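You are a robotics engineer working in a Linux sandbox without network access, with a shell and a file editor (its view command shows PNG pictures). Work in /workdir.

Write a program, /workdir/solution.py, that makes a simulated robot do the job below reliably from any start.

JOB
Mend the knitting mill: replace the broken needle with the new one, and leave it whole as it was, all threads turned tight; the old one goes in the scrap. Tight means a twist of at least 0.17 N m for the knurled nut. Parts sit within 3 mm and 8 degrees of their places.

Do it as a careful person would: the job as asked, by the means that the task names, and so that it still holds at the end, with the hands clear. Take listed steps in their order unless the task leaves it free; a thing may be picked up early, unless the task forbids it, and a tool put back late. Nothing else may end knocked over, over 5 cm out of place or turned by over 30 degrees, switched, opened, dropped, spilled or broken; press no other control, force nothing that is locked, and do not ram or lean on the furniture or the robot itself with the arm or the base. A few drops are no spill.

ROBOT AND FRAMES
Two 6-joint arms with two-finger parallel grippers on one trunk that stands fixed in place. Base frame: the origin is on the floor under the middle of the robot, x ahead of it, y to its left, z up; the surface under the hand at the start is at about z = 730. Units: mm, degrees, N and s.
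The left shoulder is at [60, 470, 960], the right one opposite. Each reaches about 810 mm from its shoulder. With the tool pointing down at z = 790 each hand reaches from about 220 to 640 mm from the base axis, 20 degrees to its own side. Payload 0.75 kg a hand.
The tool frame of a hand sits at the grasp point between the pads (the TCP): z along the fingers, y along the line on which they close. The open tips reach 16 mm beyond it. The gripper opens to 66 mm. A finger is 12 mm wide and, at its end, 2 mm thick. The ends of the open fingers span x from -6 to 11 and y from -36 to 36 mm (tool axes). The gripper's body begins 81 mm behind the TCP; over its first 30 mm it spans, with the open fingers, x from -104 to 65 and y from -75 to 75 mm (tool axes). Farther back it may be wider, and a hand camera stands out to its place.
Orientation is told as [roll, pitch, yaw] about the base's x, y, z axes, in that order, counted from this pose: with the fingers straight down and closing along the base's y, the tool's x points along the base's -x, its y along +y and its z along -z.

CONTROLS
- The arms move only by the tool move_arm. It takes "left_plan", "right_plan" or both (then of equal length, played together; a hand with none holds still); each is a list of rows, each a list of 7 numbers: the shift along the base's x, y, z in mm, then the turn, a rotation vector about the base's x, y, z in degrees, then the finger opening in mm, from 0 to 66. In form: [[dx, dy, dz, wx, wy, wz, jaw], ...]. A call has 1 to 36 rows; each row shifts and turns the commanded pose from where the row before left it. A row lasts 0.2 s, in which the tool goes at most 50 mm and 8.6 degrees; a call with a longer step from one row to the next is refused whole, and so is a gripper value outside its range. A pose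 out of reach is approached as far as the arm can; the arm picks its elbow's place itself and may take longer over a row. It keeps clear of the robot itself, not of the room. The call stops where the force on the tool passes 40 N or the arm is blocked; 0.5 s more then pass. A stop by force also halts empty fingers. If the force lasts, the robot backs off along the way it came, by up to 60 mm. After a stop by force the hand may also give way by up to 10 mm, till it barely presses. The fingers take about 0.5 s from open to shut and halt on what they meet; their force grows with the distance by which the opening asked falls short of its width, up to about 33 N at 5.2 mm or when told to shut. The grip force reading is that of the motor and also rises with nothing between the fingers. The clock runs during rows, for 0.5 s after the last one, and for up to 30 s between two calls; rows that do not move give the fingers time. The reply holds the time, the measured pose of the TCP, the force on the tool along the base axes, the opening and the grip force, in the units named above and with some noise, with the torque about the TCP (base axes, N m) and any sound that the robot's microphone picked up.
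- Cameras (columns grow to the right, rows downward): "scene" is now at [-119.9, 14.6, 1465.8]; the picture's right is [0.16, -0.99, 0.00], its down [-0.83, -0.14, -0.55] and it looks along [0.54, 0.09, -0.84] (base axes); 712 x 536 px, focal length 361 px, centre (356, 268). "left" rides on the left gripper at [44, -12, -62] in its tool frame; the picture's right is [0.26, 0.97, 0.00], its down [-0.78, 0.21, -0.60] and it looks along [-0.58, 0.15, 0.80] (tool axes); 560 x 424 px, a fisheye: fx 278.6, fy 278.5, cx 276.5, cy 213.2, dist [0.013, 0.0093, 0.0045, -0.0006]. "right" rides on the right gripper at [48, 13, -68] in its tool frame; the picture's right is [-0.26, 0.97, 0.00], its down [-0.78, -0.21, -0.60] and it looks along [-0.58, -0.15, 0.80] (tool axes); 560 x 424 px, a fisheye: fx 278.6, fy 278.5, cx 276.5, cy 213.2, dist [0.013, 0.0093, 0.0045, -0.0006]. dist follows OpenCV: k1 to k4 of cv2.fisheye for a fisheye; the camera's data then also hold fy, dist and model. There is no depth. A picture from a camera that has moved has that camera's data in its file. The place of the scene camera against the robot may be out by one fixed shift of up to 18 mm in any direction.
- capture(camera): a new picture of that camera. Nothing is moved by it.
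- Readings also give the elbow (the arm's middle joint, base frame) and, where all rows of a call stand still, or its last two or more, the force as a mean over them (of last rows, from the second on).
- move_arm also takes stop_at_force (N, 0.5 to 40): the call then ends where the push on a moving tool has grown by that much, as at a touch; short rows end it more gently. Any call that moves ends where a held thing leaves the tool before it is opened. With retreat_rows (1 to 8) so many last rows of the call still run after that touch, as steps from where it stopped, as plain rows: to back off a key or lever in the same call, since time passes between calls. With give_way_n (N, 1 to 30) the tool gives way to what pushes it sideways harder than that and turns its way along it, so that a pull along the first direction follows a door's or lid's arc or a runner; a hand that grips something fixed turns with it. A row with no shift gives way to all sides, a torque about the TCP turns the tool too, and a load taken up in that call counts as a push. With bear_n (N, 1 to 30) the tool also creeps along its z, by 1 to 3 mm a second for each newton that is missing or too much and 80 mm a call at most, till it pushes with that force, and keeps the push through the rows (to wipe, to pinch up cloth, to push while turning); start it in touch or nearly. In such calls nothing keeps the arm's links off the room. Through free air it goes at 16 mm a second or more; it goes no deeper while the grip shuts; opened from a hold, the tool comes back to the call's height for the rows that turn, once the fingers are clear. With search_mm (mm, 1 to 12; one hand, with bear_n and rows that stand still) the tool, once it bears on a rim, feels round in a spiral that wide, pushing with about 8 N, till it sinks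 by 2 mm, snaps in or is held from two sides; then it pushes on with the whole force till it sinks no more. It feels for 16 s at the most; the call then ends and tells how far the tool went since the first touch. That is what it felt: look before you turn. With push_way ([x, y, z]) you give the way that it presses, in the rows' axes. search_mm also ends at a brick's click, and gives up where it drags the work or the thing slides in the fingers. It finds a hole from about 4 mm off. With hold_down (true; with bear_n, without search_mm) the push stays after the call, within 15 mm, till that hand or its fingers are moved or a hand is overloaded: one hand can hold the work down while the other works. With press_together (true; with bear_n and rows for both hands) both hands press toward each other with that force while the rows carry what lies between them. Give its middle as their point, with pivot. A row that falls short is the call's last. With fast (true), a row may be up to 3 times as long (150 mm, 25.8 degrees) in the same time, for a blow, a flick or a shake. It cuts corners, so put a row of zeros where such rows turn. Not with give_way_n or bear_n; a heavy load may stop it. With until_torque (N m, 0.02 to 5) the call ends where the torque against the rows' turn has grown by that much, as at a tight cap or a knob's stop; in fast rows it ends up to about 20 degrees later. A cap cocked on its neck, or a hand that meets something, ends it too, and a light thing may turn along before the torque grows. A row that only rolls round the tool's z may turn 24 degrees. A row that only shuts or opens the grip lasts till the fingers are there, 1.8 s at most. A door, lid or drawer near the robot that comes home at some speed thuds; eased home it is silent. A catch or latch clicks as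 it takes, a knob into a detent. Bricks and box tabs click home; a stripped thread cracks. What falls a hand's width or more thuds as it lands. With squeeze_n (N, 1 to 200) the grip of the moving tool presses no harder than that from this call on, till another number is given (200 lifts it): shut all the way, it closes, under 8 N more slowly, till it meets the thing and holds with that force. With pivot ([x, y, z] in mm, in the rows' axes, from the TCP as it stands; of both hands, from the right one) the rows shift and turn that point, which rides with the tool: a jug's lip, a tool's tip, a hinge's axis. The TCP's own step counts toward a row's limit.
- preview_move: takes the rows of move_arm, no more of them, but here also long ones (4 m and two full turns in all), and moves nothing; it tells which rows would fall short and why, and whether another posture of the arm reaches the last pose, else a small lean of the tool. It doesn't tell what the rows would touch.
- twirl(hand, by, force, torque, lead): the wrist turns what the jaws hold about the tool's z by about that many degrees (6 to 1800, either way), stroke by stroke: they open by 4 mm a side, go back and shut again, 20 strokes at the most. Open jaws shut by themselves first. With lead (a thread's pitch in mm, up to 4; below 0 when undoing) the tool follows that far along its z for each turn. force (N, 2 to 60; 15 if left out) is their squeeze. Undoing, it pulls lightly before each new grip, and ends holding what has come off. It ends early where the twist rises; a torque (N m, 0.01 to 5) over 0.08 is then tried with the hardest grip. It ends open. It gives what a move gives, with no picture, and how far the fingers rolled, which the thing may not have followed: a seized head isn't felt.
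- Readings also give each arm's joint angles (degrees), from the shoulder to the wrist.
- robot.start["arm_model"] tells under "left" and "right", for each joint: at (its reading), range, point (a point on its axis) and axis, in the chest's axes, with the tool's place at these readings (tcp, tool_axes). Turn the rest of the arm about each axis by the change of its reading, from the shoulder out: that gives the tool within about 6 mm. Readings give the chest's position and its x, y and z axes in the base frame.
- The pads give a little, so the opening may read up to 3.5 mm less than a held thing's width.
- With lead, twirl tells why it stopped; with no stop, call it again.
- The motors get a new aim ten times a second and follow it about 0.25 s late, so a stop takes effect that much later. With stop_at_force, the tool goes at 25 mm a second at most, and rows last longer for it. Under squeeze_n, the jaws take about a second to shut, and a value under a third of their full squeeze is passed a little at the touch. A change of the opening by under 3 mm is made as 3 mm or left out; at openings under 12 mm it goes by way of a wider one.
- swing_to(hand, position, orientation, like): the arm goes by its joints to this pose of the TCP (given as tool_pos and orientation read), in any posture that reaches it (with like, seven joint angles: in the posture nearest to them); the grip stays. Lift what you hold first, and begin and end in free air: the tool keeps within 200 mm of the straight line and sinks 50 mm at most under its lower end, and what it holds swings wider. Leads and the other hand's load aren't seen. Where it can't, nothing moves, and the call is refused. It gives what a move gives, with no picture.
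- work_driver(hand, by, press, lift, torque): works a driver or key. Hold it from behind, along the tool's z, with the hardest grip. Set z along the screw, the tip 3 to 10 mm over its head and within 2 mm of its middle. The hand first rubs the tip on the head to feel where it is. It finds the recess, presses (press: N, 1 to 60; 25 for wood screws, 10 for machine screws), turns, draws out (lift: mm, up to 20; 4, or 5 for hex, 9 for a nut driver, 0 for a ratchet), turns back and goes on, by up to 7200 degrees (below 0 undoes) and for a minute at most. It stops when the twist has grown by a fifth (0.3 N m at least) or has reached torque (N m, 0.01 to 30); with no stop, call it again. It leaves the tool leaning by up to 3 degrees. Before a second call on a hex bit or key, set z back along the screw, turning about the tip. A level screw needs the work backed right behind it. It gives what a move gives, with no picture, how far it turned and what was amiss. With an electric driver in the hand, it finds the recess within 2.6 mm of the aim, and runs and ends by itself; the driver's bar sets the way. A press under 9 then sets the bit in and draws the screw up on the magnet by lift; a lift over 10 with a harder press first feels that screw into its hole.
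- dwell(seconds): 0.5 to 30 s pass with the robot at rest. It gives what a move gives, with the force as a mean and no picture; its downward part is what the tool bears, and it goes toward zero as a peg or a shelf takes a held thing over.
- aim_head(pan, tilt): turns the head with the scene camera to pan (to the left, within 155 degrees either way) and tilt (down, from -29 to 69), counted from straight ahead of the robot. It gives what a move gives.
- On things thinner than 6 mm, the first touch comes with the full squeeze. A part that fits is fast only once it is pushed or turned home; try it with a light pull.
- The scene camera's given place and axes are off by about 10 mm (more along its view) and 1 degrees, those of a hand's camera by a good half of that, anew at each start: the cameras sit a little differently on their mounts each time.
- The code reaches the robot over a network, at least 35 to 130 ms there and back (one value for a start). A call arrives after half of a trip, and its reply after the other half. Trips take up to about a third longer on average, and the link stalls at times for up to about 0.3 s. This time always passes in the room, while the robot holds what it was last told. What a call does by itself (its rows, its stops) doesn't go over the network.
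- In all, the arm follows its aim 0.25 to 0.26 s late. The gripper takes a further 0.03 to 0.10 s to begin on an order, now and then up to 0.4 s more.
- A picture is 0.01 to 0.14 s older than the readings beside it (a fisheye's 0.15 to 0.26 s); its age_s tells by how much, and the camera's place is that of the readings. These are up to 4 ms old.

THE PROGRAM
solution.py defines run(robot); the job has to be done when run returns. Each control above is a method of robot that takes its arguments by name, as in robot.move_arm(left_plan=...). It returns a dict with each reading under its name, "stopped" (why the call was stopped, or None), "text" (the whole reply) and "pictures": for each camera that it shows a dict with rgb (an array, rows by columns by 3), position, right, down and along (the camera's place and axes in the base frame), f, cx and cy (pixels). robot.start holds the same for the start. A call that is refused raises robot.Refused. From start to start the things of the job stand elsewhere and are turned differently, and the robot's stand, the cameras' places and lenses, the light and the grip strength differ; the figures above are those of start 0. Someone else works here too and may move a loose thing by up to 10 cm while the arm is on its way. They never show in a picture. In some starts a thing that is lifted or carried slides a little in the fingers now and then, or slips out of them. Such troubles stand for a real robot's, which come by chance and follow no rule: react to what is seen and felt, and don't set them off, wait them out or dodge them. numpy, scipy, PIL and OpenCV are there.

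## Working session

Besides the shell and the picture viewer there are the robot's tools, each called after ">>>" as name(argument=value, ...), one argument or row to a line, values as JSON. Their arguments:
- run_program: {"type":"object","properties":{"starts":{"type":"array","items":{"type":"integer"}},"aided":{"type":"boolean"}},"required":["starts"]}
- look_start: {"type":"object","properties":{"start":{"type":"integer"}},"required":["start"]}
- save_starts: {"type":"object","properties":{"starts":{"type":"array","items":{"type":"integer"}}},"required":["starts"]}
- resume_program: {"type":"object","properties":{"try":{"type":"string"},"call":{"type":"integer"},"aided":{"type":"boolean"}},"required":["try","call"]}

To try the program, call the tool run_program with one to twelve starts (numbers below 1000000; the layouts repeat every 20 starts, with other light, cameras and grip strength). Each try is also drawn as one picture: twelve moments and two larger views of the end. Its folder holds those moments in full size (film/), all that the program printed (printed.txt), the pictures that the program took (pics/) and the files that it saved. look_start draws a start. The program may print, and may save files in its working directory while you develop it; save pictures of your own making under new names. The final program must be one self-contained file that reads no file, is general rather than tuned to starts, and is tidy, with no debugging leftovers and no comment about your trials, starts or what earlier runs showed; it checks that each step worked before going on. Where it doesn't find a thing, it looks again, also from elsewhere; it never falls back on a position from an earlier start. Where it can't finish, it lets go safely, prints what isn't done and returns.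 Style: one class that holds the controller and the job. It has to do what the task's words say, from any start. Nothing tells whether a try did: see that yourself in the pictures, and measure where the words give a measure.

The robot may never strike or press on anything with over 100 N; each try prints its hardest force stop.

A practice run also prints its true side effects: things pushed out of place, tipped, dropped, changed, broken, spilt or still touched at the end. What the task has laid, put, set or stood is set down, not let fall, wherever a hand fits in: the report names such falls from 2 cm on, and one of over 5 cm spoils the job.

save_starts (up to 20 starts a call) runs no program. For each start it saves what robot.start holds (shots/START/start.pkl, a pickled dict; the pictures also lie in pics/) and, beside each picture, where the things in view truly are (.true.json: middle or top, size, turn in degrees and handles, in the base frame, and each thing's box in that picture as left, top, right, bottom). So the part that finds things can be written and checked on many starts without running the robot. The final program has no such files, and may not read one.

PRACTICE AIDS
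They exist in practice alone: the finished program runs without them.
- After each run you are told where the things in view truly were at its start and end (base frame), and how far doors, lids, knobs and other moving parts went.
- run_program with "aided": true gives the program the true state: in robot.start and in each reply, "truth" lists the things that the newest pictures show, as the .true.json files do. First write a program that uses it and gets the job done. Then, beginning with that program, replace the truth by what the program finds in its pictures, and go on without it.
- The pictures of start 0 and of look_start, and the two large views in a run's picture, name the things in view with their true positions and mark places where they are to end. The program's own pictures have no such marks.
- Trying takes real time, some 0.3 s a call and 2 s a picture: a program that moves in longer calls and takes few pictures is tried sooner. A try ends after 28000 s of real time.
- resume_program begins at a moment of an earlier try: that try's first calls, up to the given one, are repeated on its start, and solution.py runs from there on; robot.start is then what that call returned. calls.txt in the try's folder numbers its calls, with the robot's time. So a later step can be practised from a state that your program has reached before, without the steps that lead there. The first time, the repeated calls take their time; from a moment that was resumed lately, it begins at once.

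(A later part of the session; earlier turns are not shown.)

>>> run_program(
  starts=[510,511,512,513,514,515,516,517,518,519],
)

```text
start 510: the program ran to its end; ended at 906 s after 503 calls; force stops 0; side effects: none; picture: runs/055_start510/film.png
truly, at the start (base frame, mm): knitting mill middle [390.0, 7.0, 779.0], turned -100.0 degrees; needle middle [378.0, -46.0, 816.0], turned -100.0 degrees; needle middle [406.0, -43.0, 816.0], turned -70.0 degrees; needle middle [428.0, -27.0, 816.0], turned -40.0 degrees; needle middle [440.0, -2.0, 816.0], turned -10.0 degrees; needle middle [438.0, 26.0, 816.0], turned 20.0 degrees; needle middle [422.0, 49.0, 816.0], turned 50.0 degrees; needle middle [396.0, 61.0, 816.0], turned 80.0 degrees; needle middle [368.0, 58.0, 816.0], turned 110.0 degrees; needle middle [524.0, -211.0, 774.0], turned -85.0 degrees; needle middle [334.0, 16.0, 816.0], turned 170.0 degrees; needle middle [336.0, -11.0, 816.0], turned -160.0 degrees; needle middle [352.0, -34.0, 816.0], turned -130.0 degrees; needle ring middle [387.0, 7.0, 828.0], turned -100.0 degrees; yarn guide middle [467.0, -7.0, 825.0], turned -100.0 degrees; knurled nut middle [403.0, 100.0, 830.0], turned -100.0 degrees
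truly, at the end (base frame, mm): knitting mill middle [390.0, 8.0, 779.0], turned -104.0 degrees; needle middle [373.0, -43.0, 816.0], turned -104.0 degrees; needle middle [401.0, -43.0, 816.0], turned -74.0 degrees; needle middle [425.0, -29.0, 816.0], turned -44.0 degrees; needle middle [439.0, -4.0, 816.0], turned -14.0 degrees; needle middle [439.0, 23.0, 816.0], turned 16.0 degrees; needle middle [425.0, 47.0, 816.0], turned 46.0 degrees; needle middle [400.0, 61.0, 816.0], turned 76.0 degrees; needle middle [373.0, 61.0, 816.0], turned 105.0 degrees; needle middle [349.0, 47.0, 816.0], turned 136.0 degrees; needle middle [335.0, 22.0, 816.0], turned 166.0 degrees; needle middle [335.0, -5.0, 816.0], turned -164.0 degrees; needle middle [349.0, -29.0, 816.0], turned -134.0 degrees; needle ring middle [387.0, 9.0, 828.0], turned -105.0 degrees; yarn guide middle [466.0, -11.0, 825.0], turned -104.0 degrees; knurled nut middle [410.0, 100.0, 830.0], turned -73.0 degrees
The mill is mended.

start 511: the program ran to its end; ended at 930 s after 517 calls; force stops 0; side effects: none; picture: runs/055_start511/film.png
truly, at the start (base frame, mm): knitting mill middle [303.0, -30.0, 779.0], turned -67.0 degrees; needle middle [321.0, -81.0, 816.0], turned -67.0 degrees; needle middle [343.0, -64.0, 816.0], turned -37.0 degrees; needle middle [353.0, -38.0, 816.0], turned -7.0 degrees; needle middle [349.0, -10.0, 816.0], turned 23.0 degrees; needle middle [332.0, 12.0, 816.0], turned 53.0 degrees; needle middle [306.0, 22.0, 816.0], turned 83.0 degrees; needle middle [279.0, 18.0, 816.0], turned 113.0 degrees; needle middle [257.0, 1.0, 816.0], turned 143.0 degrees; needle middle [488.0, -229.0, 774.0], turned -91.0 degrees; needle middle [250.0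, -53.0, 816.0], turned -157.0 degrees; needle middle [267.0, -75.0, 816.0], turned -127.0 degrees; needle middle [293.0, -85.0, 816.0], turned -97.0 degrees; needle ring middle [300.0, -32.0, 828.0], turned -67.0 degrees; yarn guide middle [375.0, 0.0, 825.0], turned -67.0 degrees; knurled nut middle [263.0, 55.0, 830.0], turned -67.0 degrees
truly, at the end (base frame, mm): knitting mill middle [305.0, -30.0, 779.0], turned -67.0 degrees; needle middle [324.0, -81.0, 816.0], turned -67.0 degrees; needle middle [346.0, -64.0, 816.0], turned -37.0 degrees; needle middle [356.0, -38.0, 816.0], turned -7.0 degrees; needle middle [352.0, -11.0, 816.0], turned 23.0 degrees; needle middle [335.0, 11.0, 816.0], turned 53.0 degrees; needle middle [309.0, 22.0, 816.0], turned 83.0 degrees; needle middle [281.0, 18.0, 816.0], turned 113.0 degrees; needle middle [259.0, 1.0, 816.0], turned 143.0 degrees; needle middle [249.0, -25.0, 816.0], turned 173.0 degrees; needle middle [253.0, -53.0, 816.0], turned -157.0 degrees; needle middle [270.0, -75.0, 816.0], turned -127.0 degrees; needle middle [296.0, -85.0, 816.0], turned -97.0 degrees; needle ring middle [302.0, -33.0, 828.0], turned -67.0 degrees; yarn guide middle [377.0, 0.0, 825.0], turned -67.0 degrees; knurled nut middle [265.0, 55.0, 830.0], turned 38.0 degrees
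The mill is mended.

start 512: the program ran to its end; ended at 964 s after 529 calls; force stops 0; side effects: none; picture: runs/055_start512/film.png
truly, at the start (base frame, mm): knitting mill middle [317.0, 43.0, 779.0], turned -89.0 degrees; needle middle [315.0, -11.0, 816.0], turned -89.0 degrees; needle middle [341.0, -3.0, 816.0], turned -59.0 degrees; needle middle [361.0, 17.0, 816.0], turned -29.0 degrees; needle middle [368.0, 44.0, 816.0], turned 1.0 degrees; needle middle [360.0, 71.0, 816.0], turned 31.0 degrees; needle middle [340.0, 90.0, 816.0], turned 61.0 degrees; needle middle [313.0, 97.0, 816.0], turned 91.0 degrees; needle middle [286.0, 89.0, 816.0], turned 121.0 degrees; needle middle [447.0, -171.0, 774.0], turned -80.0 degrees; needle middle [260.0, 42.0, 816.0], turned -179.0 degrees; needle middle [267.0, 15.0, 816.0], turned -149.0 degrees; needle middle [287.0, -4.0, 816.0], turned -119.0 degrees; needle ring middle [314.0, 43.0, 828.0], turned -89.0 degrees; yarn guide middle [395.0, 44.0, 825.0], turned -89.0 degrees; knurled nut middle [313.0, 137.0, 830.0], turned -89.0 degrees
truly, at the end (base frame, mm): knitting mill middle [315.0, 41.0, 779.0], turned -89.0 degrees; needle middle [313.0, -12.0, 816.0], turned -89.0 degrees; needle middle [339.0, -5.0, 816.0], turned -59.0 degrees; needle middle [358.0, 15.0, 816.0], turned -29.0 degrees; needle middle [365.0, 43.0, 816.0], turned 1.0 degrees; needle middle [358.0, 69.0, 816.0], turned 31.0 degrees; needle middle [337.0, 88.0, 816.0], turned 61.0 degrees; needle middle [310.0, 95.0, 816.0], turned 91.0 degrees; needle middle [283.0, 87.0, 816.0], turned 121.0 degrees; needle middle [264.0, 67.0, 816.0], turned 151.0 degrees; needle middle [258.0, 40.0, 816.0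], turned -179.0 degrees; needle middle [265.0, 14.0, 816.0], turned -149.0 degrees; needle middle [285.0, -6.0, 816.0], turned -119.0 degrees; needle ring middle [312.0, 41.0, 828.0], turned -89.0 degrees; yarn guide middle [393.0, 43.0, 825.0], turned -89.0 degrees; knurled nut middle [310.0, 135.0, 830.0], turned -32.0 degrees
The mill is mended.

start 513: the program ran to its end; ended at 913 s after 510 calls; force stops 0; side effects: none; picture: runs/055_start513/film.png
truly, at the start (base frame, mm): knitting mill middle [312.0, 84.0, 779.0], turned -93.0 degrees; needle middle [306.0, 31.0, 816.0], turned -93.0 degrees; needle middle [334.0, 36.0, 816.0], turned -63.0 degrees; needle middle [354.0, 55.0, 816.0], turned -33.0 degrees; needle middle [363.0, 82.0, 816.0], turned -3.0 degrees; needle middle [357.0, 109.0, 816.0], turned 27.0 degrees; needle middle [338.0, 130.0, 816.0], turned 57.0 degrees; needle middle [312.0, 138.0, 816.0], turned 87.0 degrees; needle middle [284.0, 133.0, 816.0], turned 117.0 degrees; needle middle [525.0, -206.0, 774.0], turned -95.0 degrees; needle middle [255.0, 87.0, 816.0], turned 177.0 degrees; needle middle [261.0, 60.0, 816.0], turned -153.0 degrees; needle middle [280.0, 39.0, 816.0], turned -123.0 degrees; needle ring middle [309.0, 84.0, 828.0], turned -93.0 degrees; yarn guide middle [390.0, 80.0, 825.0], turned -93.0 degrees; knurled nut middle [314.0, 178.0, 830.0], turned -93.0 degrees
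truly, at the end (base frame, mm): knitting mill middle [307.0, 80.0, 779.0], turned -90.0 degrees; needle middle [304.0, 26.0, 816.0], turned -90.0 degrees; needle middle [331.0, 34.0, 816.0], turned -60.0 degrees; needle middle [350.0, 54.0, 816.0], turned -30.0 degrees; needle middle [357.0, 81.0, 816.0], turned 0.0 degrees; needle middle [350.0, 107.0, 816.0], turned 30.0 degrees; needle middle [330.0, 127.0, 816.0], turned 60.0 degrees; needle middle [303.0, 134.0, 816.0], turned 90.0 degrees; needle middle [276.0, 126.0, 816.0], turned 120.0 degrees; needle middle [257.0, 106.0, 816.0], turned 150.0 degrees; needle middle [250.0, 79.0, 816.0], turned -180.0 degrees; needle middle [257.0, 53.0, 816.0], turned -150.0 degrees; needle middle [277.0, 33.0, 816.0], turned -120.0 degrees; needle ring middle [304.0, 79.0, 828.0], turned -90.0 degrees; yarn guide middle [385.0, 81.0, 825.0], turned -90.0 degrees; knurled nut middle [303.0, 174.0, 830.0], turned -32.0 degrees
The mill is mended.

start 514: the program ran to its end; ended at 912 s after 507 calls; force stops 0; side effects: none; picture: runs/055_start514/film.png
truly, at the start (base frame, mm): knitting mill middle [303.0, 33.0, 779.0], turned -67.0 degrees; needle middle [321.0, -18.0, 816.0], turned -67.0 degrees; needle middle [343.0, -1.0, 816.0], turned -37.0 degrees; needle middle [354.0, 25.0, 816.0], turned -7.0 degrees; needle middle [350.0, 53.0, 816.0], turned 23.0 degrees; needle middle [333.0, 75.0, 816.0], turned 53.0 degrees; needle middle [307.0, 85.0, 816.0], turned 83.0 degrees; needle middle [279.0, 81.0, 816.0], turned 113.0 degrees; needle middle [257.0, 64.0, 816.0], turned 143.0 degrees; needle middle [520.0, -283.0, 774.0], turned -94.0 degrees; needle middle [250.0, 11.0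, 816.0], turned -157.0 degrees; needle middle [268.0, -11.0, 816.0], turned -127.0 degrees; needle middle [293.0, -22.0, 816.0], turned -97.0 degrees; needle ring middle [300.0, 32.0, 828.0], turned -67.0 degrees; yarn guide middle [375.0, 63.0, 825.0], turned -67.0 degrees; knurled nut middle [264.0, 118.0, 830.0], turned -67.0 degrees
truly, at the end (base frame, mm): knitting mill middle [303.0, 35.0, 779.0], turned -72.0 degrees; needle middle [317.0, -18.0, 816.0], turned -72.0 degrees; needle middle [340.0, -3.0, 816.0], turned -42.0 degrees; needle middle [353.0, 22.0, 816.0], turned -12.0 degrees; needle middle [352.0, 50.0, 816.0], turned 18.0 degrees; needle middle [336.0, 74.0, 816.0], turned 48.0 degrees; needle middle [312.0, 86.0, 816.0], turned 78.0 degrees; needle middle [284.0, 85.0, 816.0], turned 108.0 degrees; needle middle [260.0, 70.0, 816.0], turned 138.0 degrees; needle middle [247.0, 45.0, 816.0], turned 168.0 degrees; needle middle [249.0, 17.0, 816.0], turned -162.0 degrees; needle middle [264.0, -6.0, 816.0], turned -132.0 degrees; needle middle [289.0, -19.0, 816.0], turned -102.0 degrees; needle ring middle [300.0, 33.0, 828.0], turned -72.0 degrees; yarn guide middle [378.0, 59.0, 825.0], turned -72.0 degrees; knurled nut middle [271.0, 123.0, 830.0], turned 3.0 degrees
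The mill is mended.

start 515: the program ran to its end; ended at 911 s after 507 calls; force stops 0; side effects: none; picture: runs/055_start515/film.png
truly, at the start (base frame, mm): knitting mill middle [328.0, -52.0, 779.0], turned -113.0 degrees; needle middle [304.0, -100.0, 816.0], turned -113.0 degrees; needle middle [332.0, -104.0, 816.0], turned -83.0 degrees; needle middle [358.0, -93.0, 816.0], turned -53.0 degrees; needle middle [375.0, -71.0, 816.0], turned -23.0 degrees; needle middle [379.0, -44.0, 816.0], turned 7.0 degrees; needle middle [368.0, -18.0, 816.0], turned 37.0 degrees; needle middle [346.0, -1.0, 816.0], turned 67.0 degrees; needle middle [319.0, 3.0, 816.0], turned 97.0 degrees; needle middle [484.0, -265.0, 774.0], turned -106.0 degrees; needle middle [276.0, -29.0, 816.0], turned 157.0 degrees; needle middle [272.0, -57.0, 816.0], turned -173.0 degrees; needle middle [282.0, -83.0, 816.0], turned -143.0 degrees; needle ring middle [325.0, -50.0, 828.0], turned -113.0 degrees; yarn guide middle [401.0, -82.0, 825.0], turned -113.0 degrees; knurled nut middle [362.0, 36.0, 830.0], turned -113.0 degrees
truly, at the end (base frame, mm): knitting mill middle [325.0, -47.0, 779.0], turned -110.0 degrees; needle middle [304.0, -97.0, 816.0], turned -110.0 degrees; needle middle [331.0, -100.0, 816.0], turned -80.0 degrees; needle middle [356.0, -88.0, 816.0], turned -50.0 degrees; needle middle [373.0, -65.0, 816.0], turned -20.0 degrees; needle middle [375.0, -37.0, 816.0], turned 10.0 degrees; needle middle [364.0, -12.0, 816.0], turned 39.0 degrees; needle middle [341.0, 4.0, 816.0], turned 70.0 degrees; needle middle [313.0, 7.0, 816.0], turned 99.0 degrees; needle middle [288.0, -5.0, 816.0], turned 130.0 degrees; needle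 middle [272.0, -27.0, 816.0], turned 160.0 degrees; needle middle [269.0, -55.0, 816.0], turned -171.0 degrees; needle middle [281.0, -81.0, 816.0], turned -140.0 degrees; needle ring middle [322.0, -46.0, 828.0], turned -111.0 degrees; yarn guide middle [399.0, -75.0, 825.0], turned -111.0 degrees; knurled nut middle [355.0, 42.0, 830.0], turned -19.0 degrees
The mill is mended.

start 516: the program ran to its end; ended at 982 s after 535 calls; force stops 0; side effects: none; picture: runs/055_start516/film.png
truly, at the start (base frame, mm): knitting mill middle [315.0, -37.0, 779.0], turned -83.0 degrees; needle middle [318.0, -91.0, 816.0], turned -83.0 degrees; needle middle [344.0, -80.0, 816.0], turned -53.0 degrees; needle middle [361.0, -58.0, 816.0], turned -23.0 degrees; needle middle [365.0, -31.0, 816.0], turned 7.0 degrees; needle middle [355.0, -5.0, 816.0], turned 37.0 degrees; needle middle [333.0, 12.0, 816.0], turned 67.0 degrees; needle middle [305.0, 16.0, 816.0], turned 97.0 degrees; needle middle [279.0, 6.0, 816.0], turned 127.0 degrees; needle middle [505.0, -306.0, 774.0], turned -108.0 degrees; needle middle [258.0, -44.0, 816.0], turned -173.0 degrees; needle middle [269.0, -70.0, 816.0], turned -143.0 degrees; needle middle [290.0, -87.0, 816.0], turned -113.0 degrees; needle ring middle [312.0, -37.0, 828.0], turned -83.0 degrees; yarn guide middle [393.0, -27.0, 825.0], turned -83.0 degrees; knurled nut middle [300.0, 56.0, 830.0], turned -83.0 degrees
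truly, at the end (base frame, mm): knitting mill middle [312.0, -40.0, 779.0], turned -86.0 degrees; needle middle [313.0, -94.0, 816.0], turned -86.0 degrees; needle middle [339.0, -85.0, 816.0], turned -56.0 degrees; needle middle [357.0, -64.0, 816.0], turned -26.0 degrees; needle middle [363.0, -36.0, 816.0], turned 4.0 degrees; needle middle [353.0, -10.0, 816.0], turned 34.0 degrees; needle middle [332.0, 8.0, 816.0], turned 64.0 degrees; needle middle [305.0, 13.0, 816.0], turned 94.0 degrees; needle middle [279.0, 4.0, 816.0], turned 124.0 degrees; needle middle [260.0, -17.0, 816.0], turned 154.0 degrees; needle middle [255.0, -44.0, 816.0], turned -176.0 degrees; needle middle [265.0, -71.0, 816.0], turned -146.0 degrees; needle middle [286.0, -89.0, 816.0], turned -116.0 degrees; needle ring middle [309.0, -40.0, 828.0], turned 94.0 degrees; yarn guide middle [390.0, -34.0, 825.0], turned -86.0 degrees; knurled nut middle [302.0, 53.0, 830.0], turned 11.0 degrees
fit_ring: the ring isn't between the fingers
The mill is mended.

start 517: the program ran to its end; ended at 906 s after 488 calls; force stops 0; side effects: none; picture: runs/055_start517/film.png
truly, at the start (base frame, mm): knitting mill middle [323.0, -269.0, 779.0], turned -84.0 degrees; needle middle [326.0, -323.0, 816.0], turned -84.0 degrees; needle middle [352.0, -313.0, 816.0], turned -54.0 degrees; needle middle [369.0, -291.0, 816.0], turned -24.0 degrees; needle middle [374.0, -263.0, 816.0], turned 6.0 degrees; needle middle [364.0, -237.0, 816.0], turned 36.0 degrees; needle middle [342.0, -220.0, 816.0], turned 66.0 degrees; needle middle [314.0, -215.0, 816.0], turned 96.0 degrees; needle middle [288.0, -225.0, 816.0], turned 126.0 degrees; needle middle [527.0, -314.0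, 774.0], turned -92.0 degrees; needle middle [266.0, -275.0, 816.0], turned -174.0 degrees; needle middle [276.0, -301.0, 816.0], turned -144.0 degrees; needle middle [298.0, -318.0, 816.0], turned -114.0 degrees; needle ring middle [320.0, -269.0, 828.0], turned -84.0 degrees; yarn guide middle [401.0, -260.0, 825.0], turned -84.0 degrees; knurled nut middle [310.0, -176.0, 830.0], turned -84.0 degrees
truly, at the end (base frame, mm): knitting mill middle [321.0, -269.0, 779.0], turned -86.0 degrees; needle middle [322.0, -323.0, 816.0], turned -86.0 degrees; needle middle [348.0, -314.0, 816.0], turned -56.0 degrees; needle middle [372.0, -265.0, 816.0], turned 4.0 degrees; needle middle [341.0, -221.0, 816.0], turned 64.0 degrees; needle middle [314.0, -216.0, 816.0], turned 94.0 degrees; needle middle [287.0, -225.0, 816.0], turned 124.0 degrees; needle middle [269.0, -246.0, 816.0], turned 154.0 degrees; needle middle [264.0, -273.0, 816.0], turned -176.0 degrees; needle middle [273.0, -300.0, 816.0], turned -146.0 degrees; needle middle [294.0, -318.0, 816.0], turned -116.0 degrees; needle ring middle [317.0, -270.0, 828.0], turned -86.0 degrees; yarn guide middle [399.0, -263.0, 825.0], turned -86.0 degrees; knurled nut middle [311.0, -176.0, 830.0], turned -7.0 degrees; knurled nut middle [325.0, -363.0, 830.0], turned 69.0 degrees; broken needle middle [460.0, 163.0, 742.0], turned -39.0 degrees
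The mill is mended.

start 518: the program ran to its end; ended at 967 s after 558 calls; force stops 0; side effects: none; picture: runs/055_start518/film.png
truly, at the start (base frame, mm): knitting mill middle [293.0, -32.0, 779.0], turned -53.0 degrees; needle middle [323.0, -77.0, 816.0], turned -53.0 degrees; needle middle [340.0, -55.0, 816.0], turned -23.0 degrees; needle middle [344.0, -27.0, 816.0], turned 7.0 degrees; needle middle [333.0, -1.0, 816.0], turned 37.0 degrees; needle middle [311.0, 16.0, 816.0], turned 67.0 degrees; needle middle [283.0, 20.0, 816.0], turned 97.0 degrees; needle middle [258.0, 9.0, 816.0], turned 127.0 degrees; needle middle [240.0, -13.0, 816.0], turned 157.0 degrees; needle middle [532.0, -215.0, 774.0], turned -79.0 degrees; needle middle [247.0, -67.0, 816.0], turned -143.0 degrees; needle middle [269.0, -84.0, 816.0], turned -113.0 degrees; needle middle [297.0, -87.0, 816.0], turned -83.0 degrees; needle ring middle [290.0, -34.0, 828.0], turned -53.0 degrees; yarn guide middle [355.0, 15.0, 825.0], turned -53.0 degrees; knurled nut middle [233.0, 41.0, 830.0], turned -53.0 degrees
truly, at the end (base frame, mm): knitting mill middle [287.0, -27.0, 779.0], turned -56.0 degrees; needle middle [314.0, -74.0, 816.0], turned -56.0 degrees; needle middle [333.0, -53.0, 816.0], turned -26.0 degrees; needle middle [338.0, -25.0, 816.0], turned 4.0 degrees; needle middle [329.0, 1.0, 816.0], turned 34.0 degrees; needle middle [307.0, 19.0, 816.0], turned 64.0 degrees; needle middle [280.0, 25.0, 816.0], turned 94.0 degrees; needle middle [254.0, 16.0, 816.0], turned 124.0 degrees; needle middle [236.0, -6.0, 816.0], turned 154.0 degrees; needle middle [230.0, -33.0, 816.0], turned -176.0 degrees; needle middle [240.0,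 -59.0, 816.0], turned -146.0 degrees; needle middle [261.0, -78.0, 816.0], turned -116.0 degrees; needle middle [288.0, -83.0, 816.0], turned -86.0 degrees; needle ring middle [284.0, -29.0, 828.0], turned -56.0 degrees; yarn guide middle [351.0, 17.0, 825.0], turned -56.0 degrees; knurled nut middle [231.0, 49.0, 830.0], turned 48.0 degrees
The mill is mended.

start 519: the program ran to its end; ended at 1024 s after 568 calls; force stops 1, the hardest at 40 N; side effects: none; picture: runs/055_start519/film.png
truly, at the start (base frame, mm): knitting mill middle [392.0, 88.0, 779.0], turned -118.0 degrees; needle middle [364.0, 42.0, 816.0], turned -118.0 degrees; needle middle [391.0, 36.0, 816.0], turned -88.0 degrees; needle middle [418.0, 44.0, 816.0], turned -58.0 degrees; needle middle [437.0, 64.0, 816.0], turned -28.0 degrees; needle middle [443.0, 92.0, 816.0], turned 2.0 degrees; needle middle [435.0, 118.0, 816.0], turned 32.0 degrees; needle middle [415.0, 137.0, 816.0], turned 62.0 degrees; needle middle [387.0, 143.0, 816.0], turned 92.0 degrees; needle middle [494.0, -178.0, 774.0], turned -91.0 degrees; needle middle [342.0, 115.0, 816.0], turned 152.0 degrees; needle middle [335.0, 87.0, 816.0], turned -178.0 degrees; needle middle [344.0, 61.0, 816.0], turned -148.0 degrees; needle ring middle [389.0, 90.0, 828.0], turned -118.0 degrees; yarn guide middle [461.0, 52.0, 825.0], turned -118.0 degrees; knurled nut middle [433.0, 173.0, 830.0], turned -118.0 degrees
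truly, at the end (base frame, mm): knitting mill middle [389.0, 89.0, 779.0], turned -116.0 degrees; needle middle [363.0, 42.0, 816.0], turned -116.0 degrees; needle middle [390.0, 37.0, 816.0], turned -86.0 degrees; needle middle [416.0, 46.0, 816.0], turned -56.0 degrees; needle middle [434.0, 66.0, 816.0], turned -26.0 degrees; needle middle [440.0, 94.0, 816.0], turned 4.0 degrees; needle middle [431.0, 120.0, 816.0], turned 34.0 degrees; needle middle [410.0, 139.0, 816.0], turned 64.0 degrees; needle middle [383.0, 144.0, 816.0], turned 94.0 degrees; needle middle [356.0, 135.0, 816.0], turned 124.0 degrees; needle middle [338.0, 114.0, 816.0], turned 154.0 degrees; needle middle [333.0, 86.0, 816.0], turned -176.0 degrees; needle middle [342.0, 60.0, 816.0], turned -146.0 degrees; needle ring middle [386.0, 90.0, 828.0], turned -116.0 degrees; yarn guide middle [459.0, 54.0, 825.0], turned -116.0 degrees; knurled nut middle [428.0, 175.0, 830.0], turned -17.0 degrees
The mill is mended.
```

```bash
cd /workdir && md5sum solution.py && wc -l solution.py && ls runs | tail -12 && ls runs/055_start516
```

```text
f47fc36c4bc292221aca611c363bf6c8  solution.py
1805 solution.py
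054_start467
054_start475
055_start510
055_start511
055_start512
055_start513
055_start514
055_start515
055_start516
055_start517
055_start518
055_start519
calls.txt
film
film.png
pics
printed.txt
solution.py
```

View /workdir/runs/055_start516/film.png

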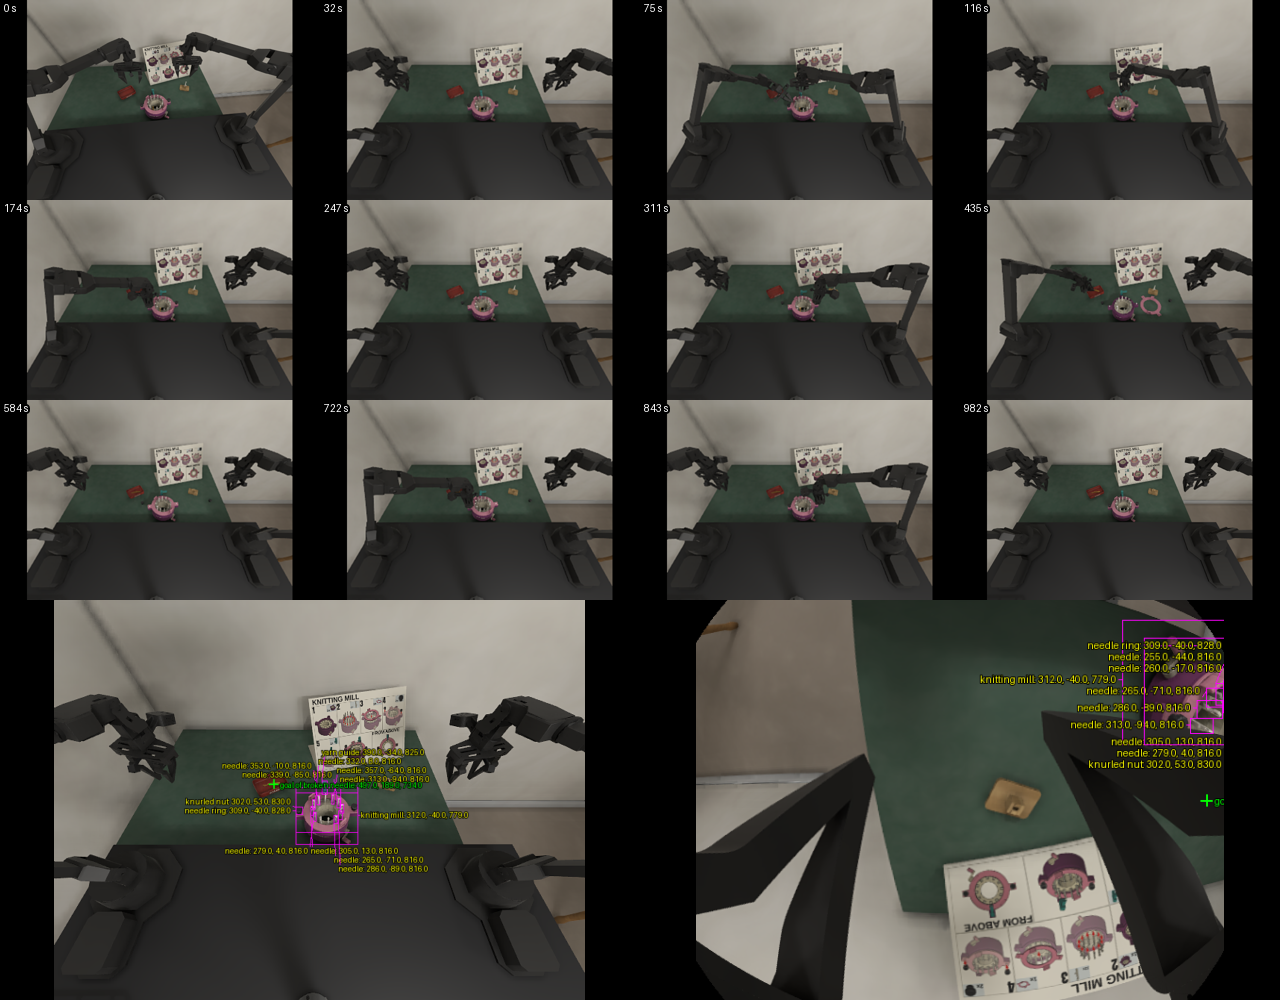

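View /workdir/runs/055_start517/film.png

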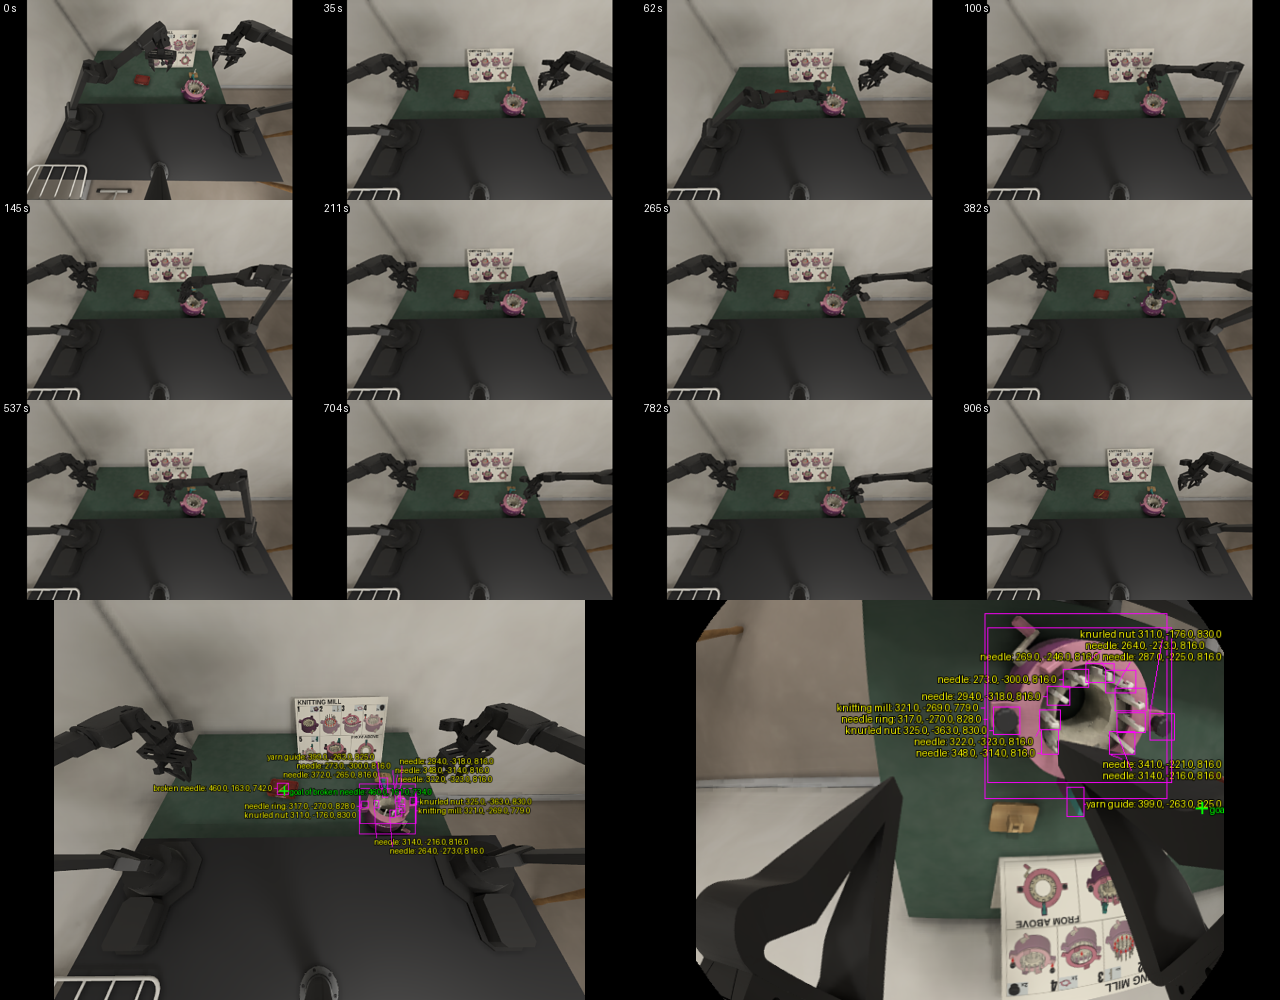

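```bash
cd /workdir && ls runs/055_start517/pics | tail -8; cat runs/055_start517/printed.txt; cat dev/sheet.py; echo ----; cat runs/055_start516/printed.txt; echo ----; cat runs/055_start519/printed.txt; grep -n -i "stop" runs/055_start519/calls.txt | head -20; head -5 runs/055_start519/calls.txt
```

```text
527_right.json
527_right.png
529_right.json
529_right.png
536_right.json
536_right.png
538_right.json
538_right.png
The mill is mended.
import sys, cv2, numpy as np, glob, os
run, a, b, cols, scale = sys.argv[1], int(sys.argv[2]), int(sys.argv[3]), int(sys.argv[4]), float(sys.argv[5])
fs = [f for f in sorted(glob.glob(f'runs/{run}/pics/*.png')) if a <= int(os.path.basename(f)[:3]) <= b]
ims = []
for f in fs:
    im = cv2.resize(cv2.imread(f), (int(560*scale), int(424*scale)), interpolation=cv2.INTER_AREA)
    cv2.putText(im, os.path.basename(f)[:-4], (3, 14), 0, 0.5, (0, 255, 255), 1)
    ims.append(im)
while len(ims) % cols: ims.append(ims[0]*0)
cv2.imwrite('tmp/a.png', np.vstack([np.hstack(ims[i:i+cols]) for i in range(0, len(ims), cols)]))
----
fit_ring: the ring isn't between the fingers
The mill is mended.
----
The mill is mended.
1 0.1 s capture
2 0.6 s capture
3 1.7 s swing_to
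4 4.9 s move_arm
5 5.7 s swing_to
```

```bash
cd /workdir && python dev/sheet.py 055_start517 527 538 2 1.3
```

```text
(no output)
```

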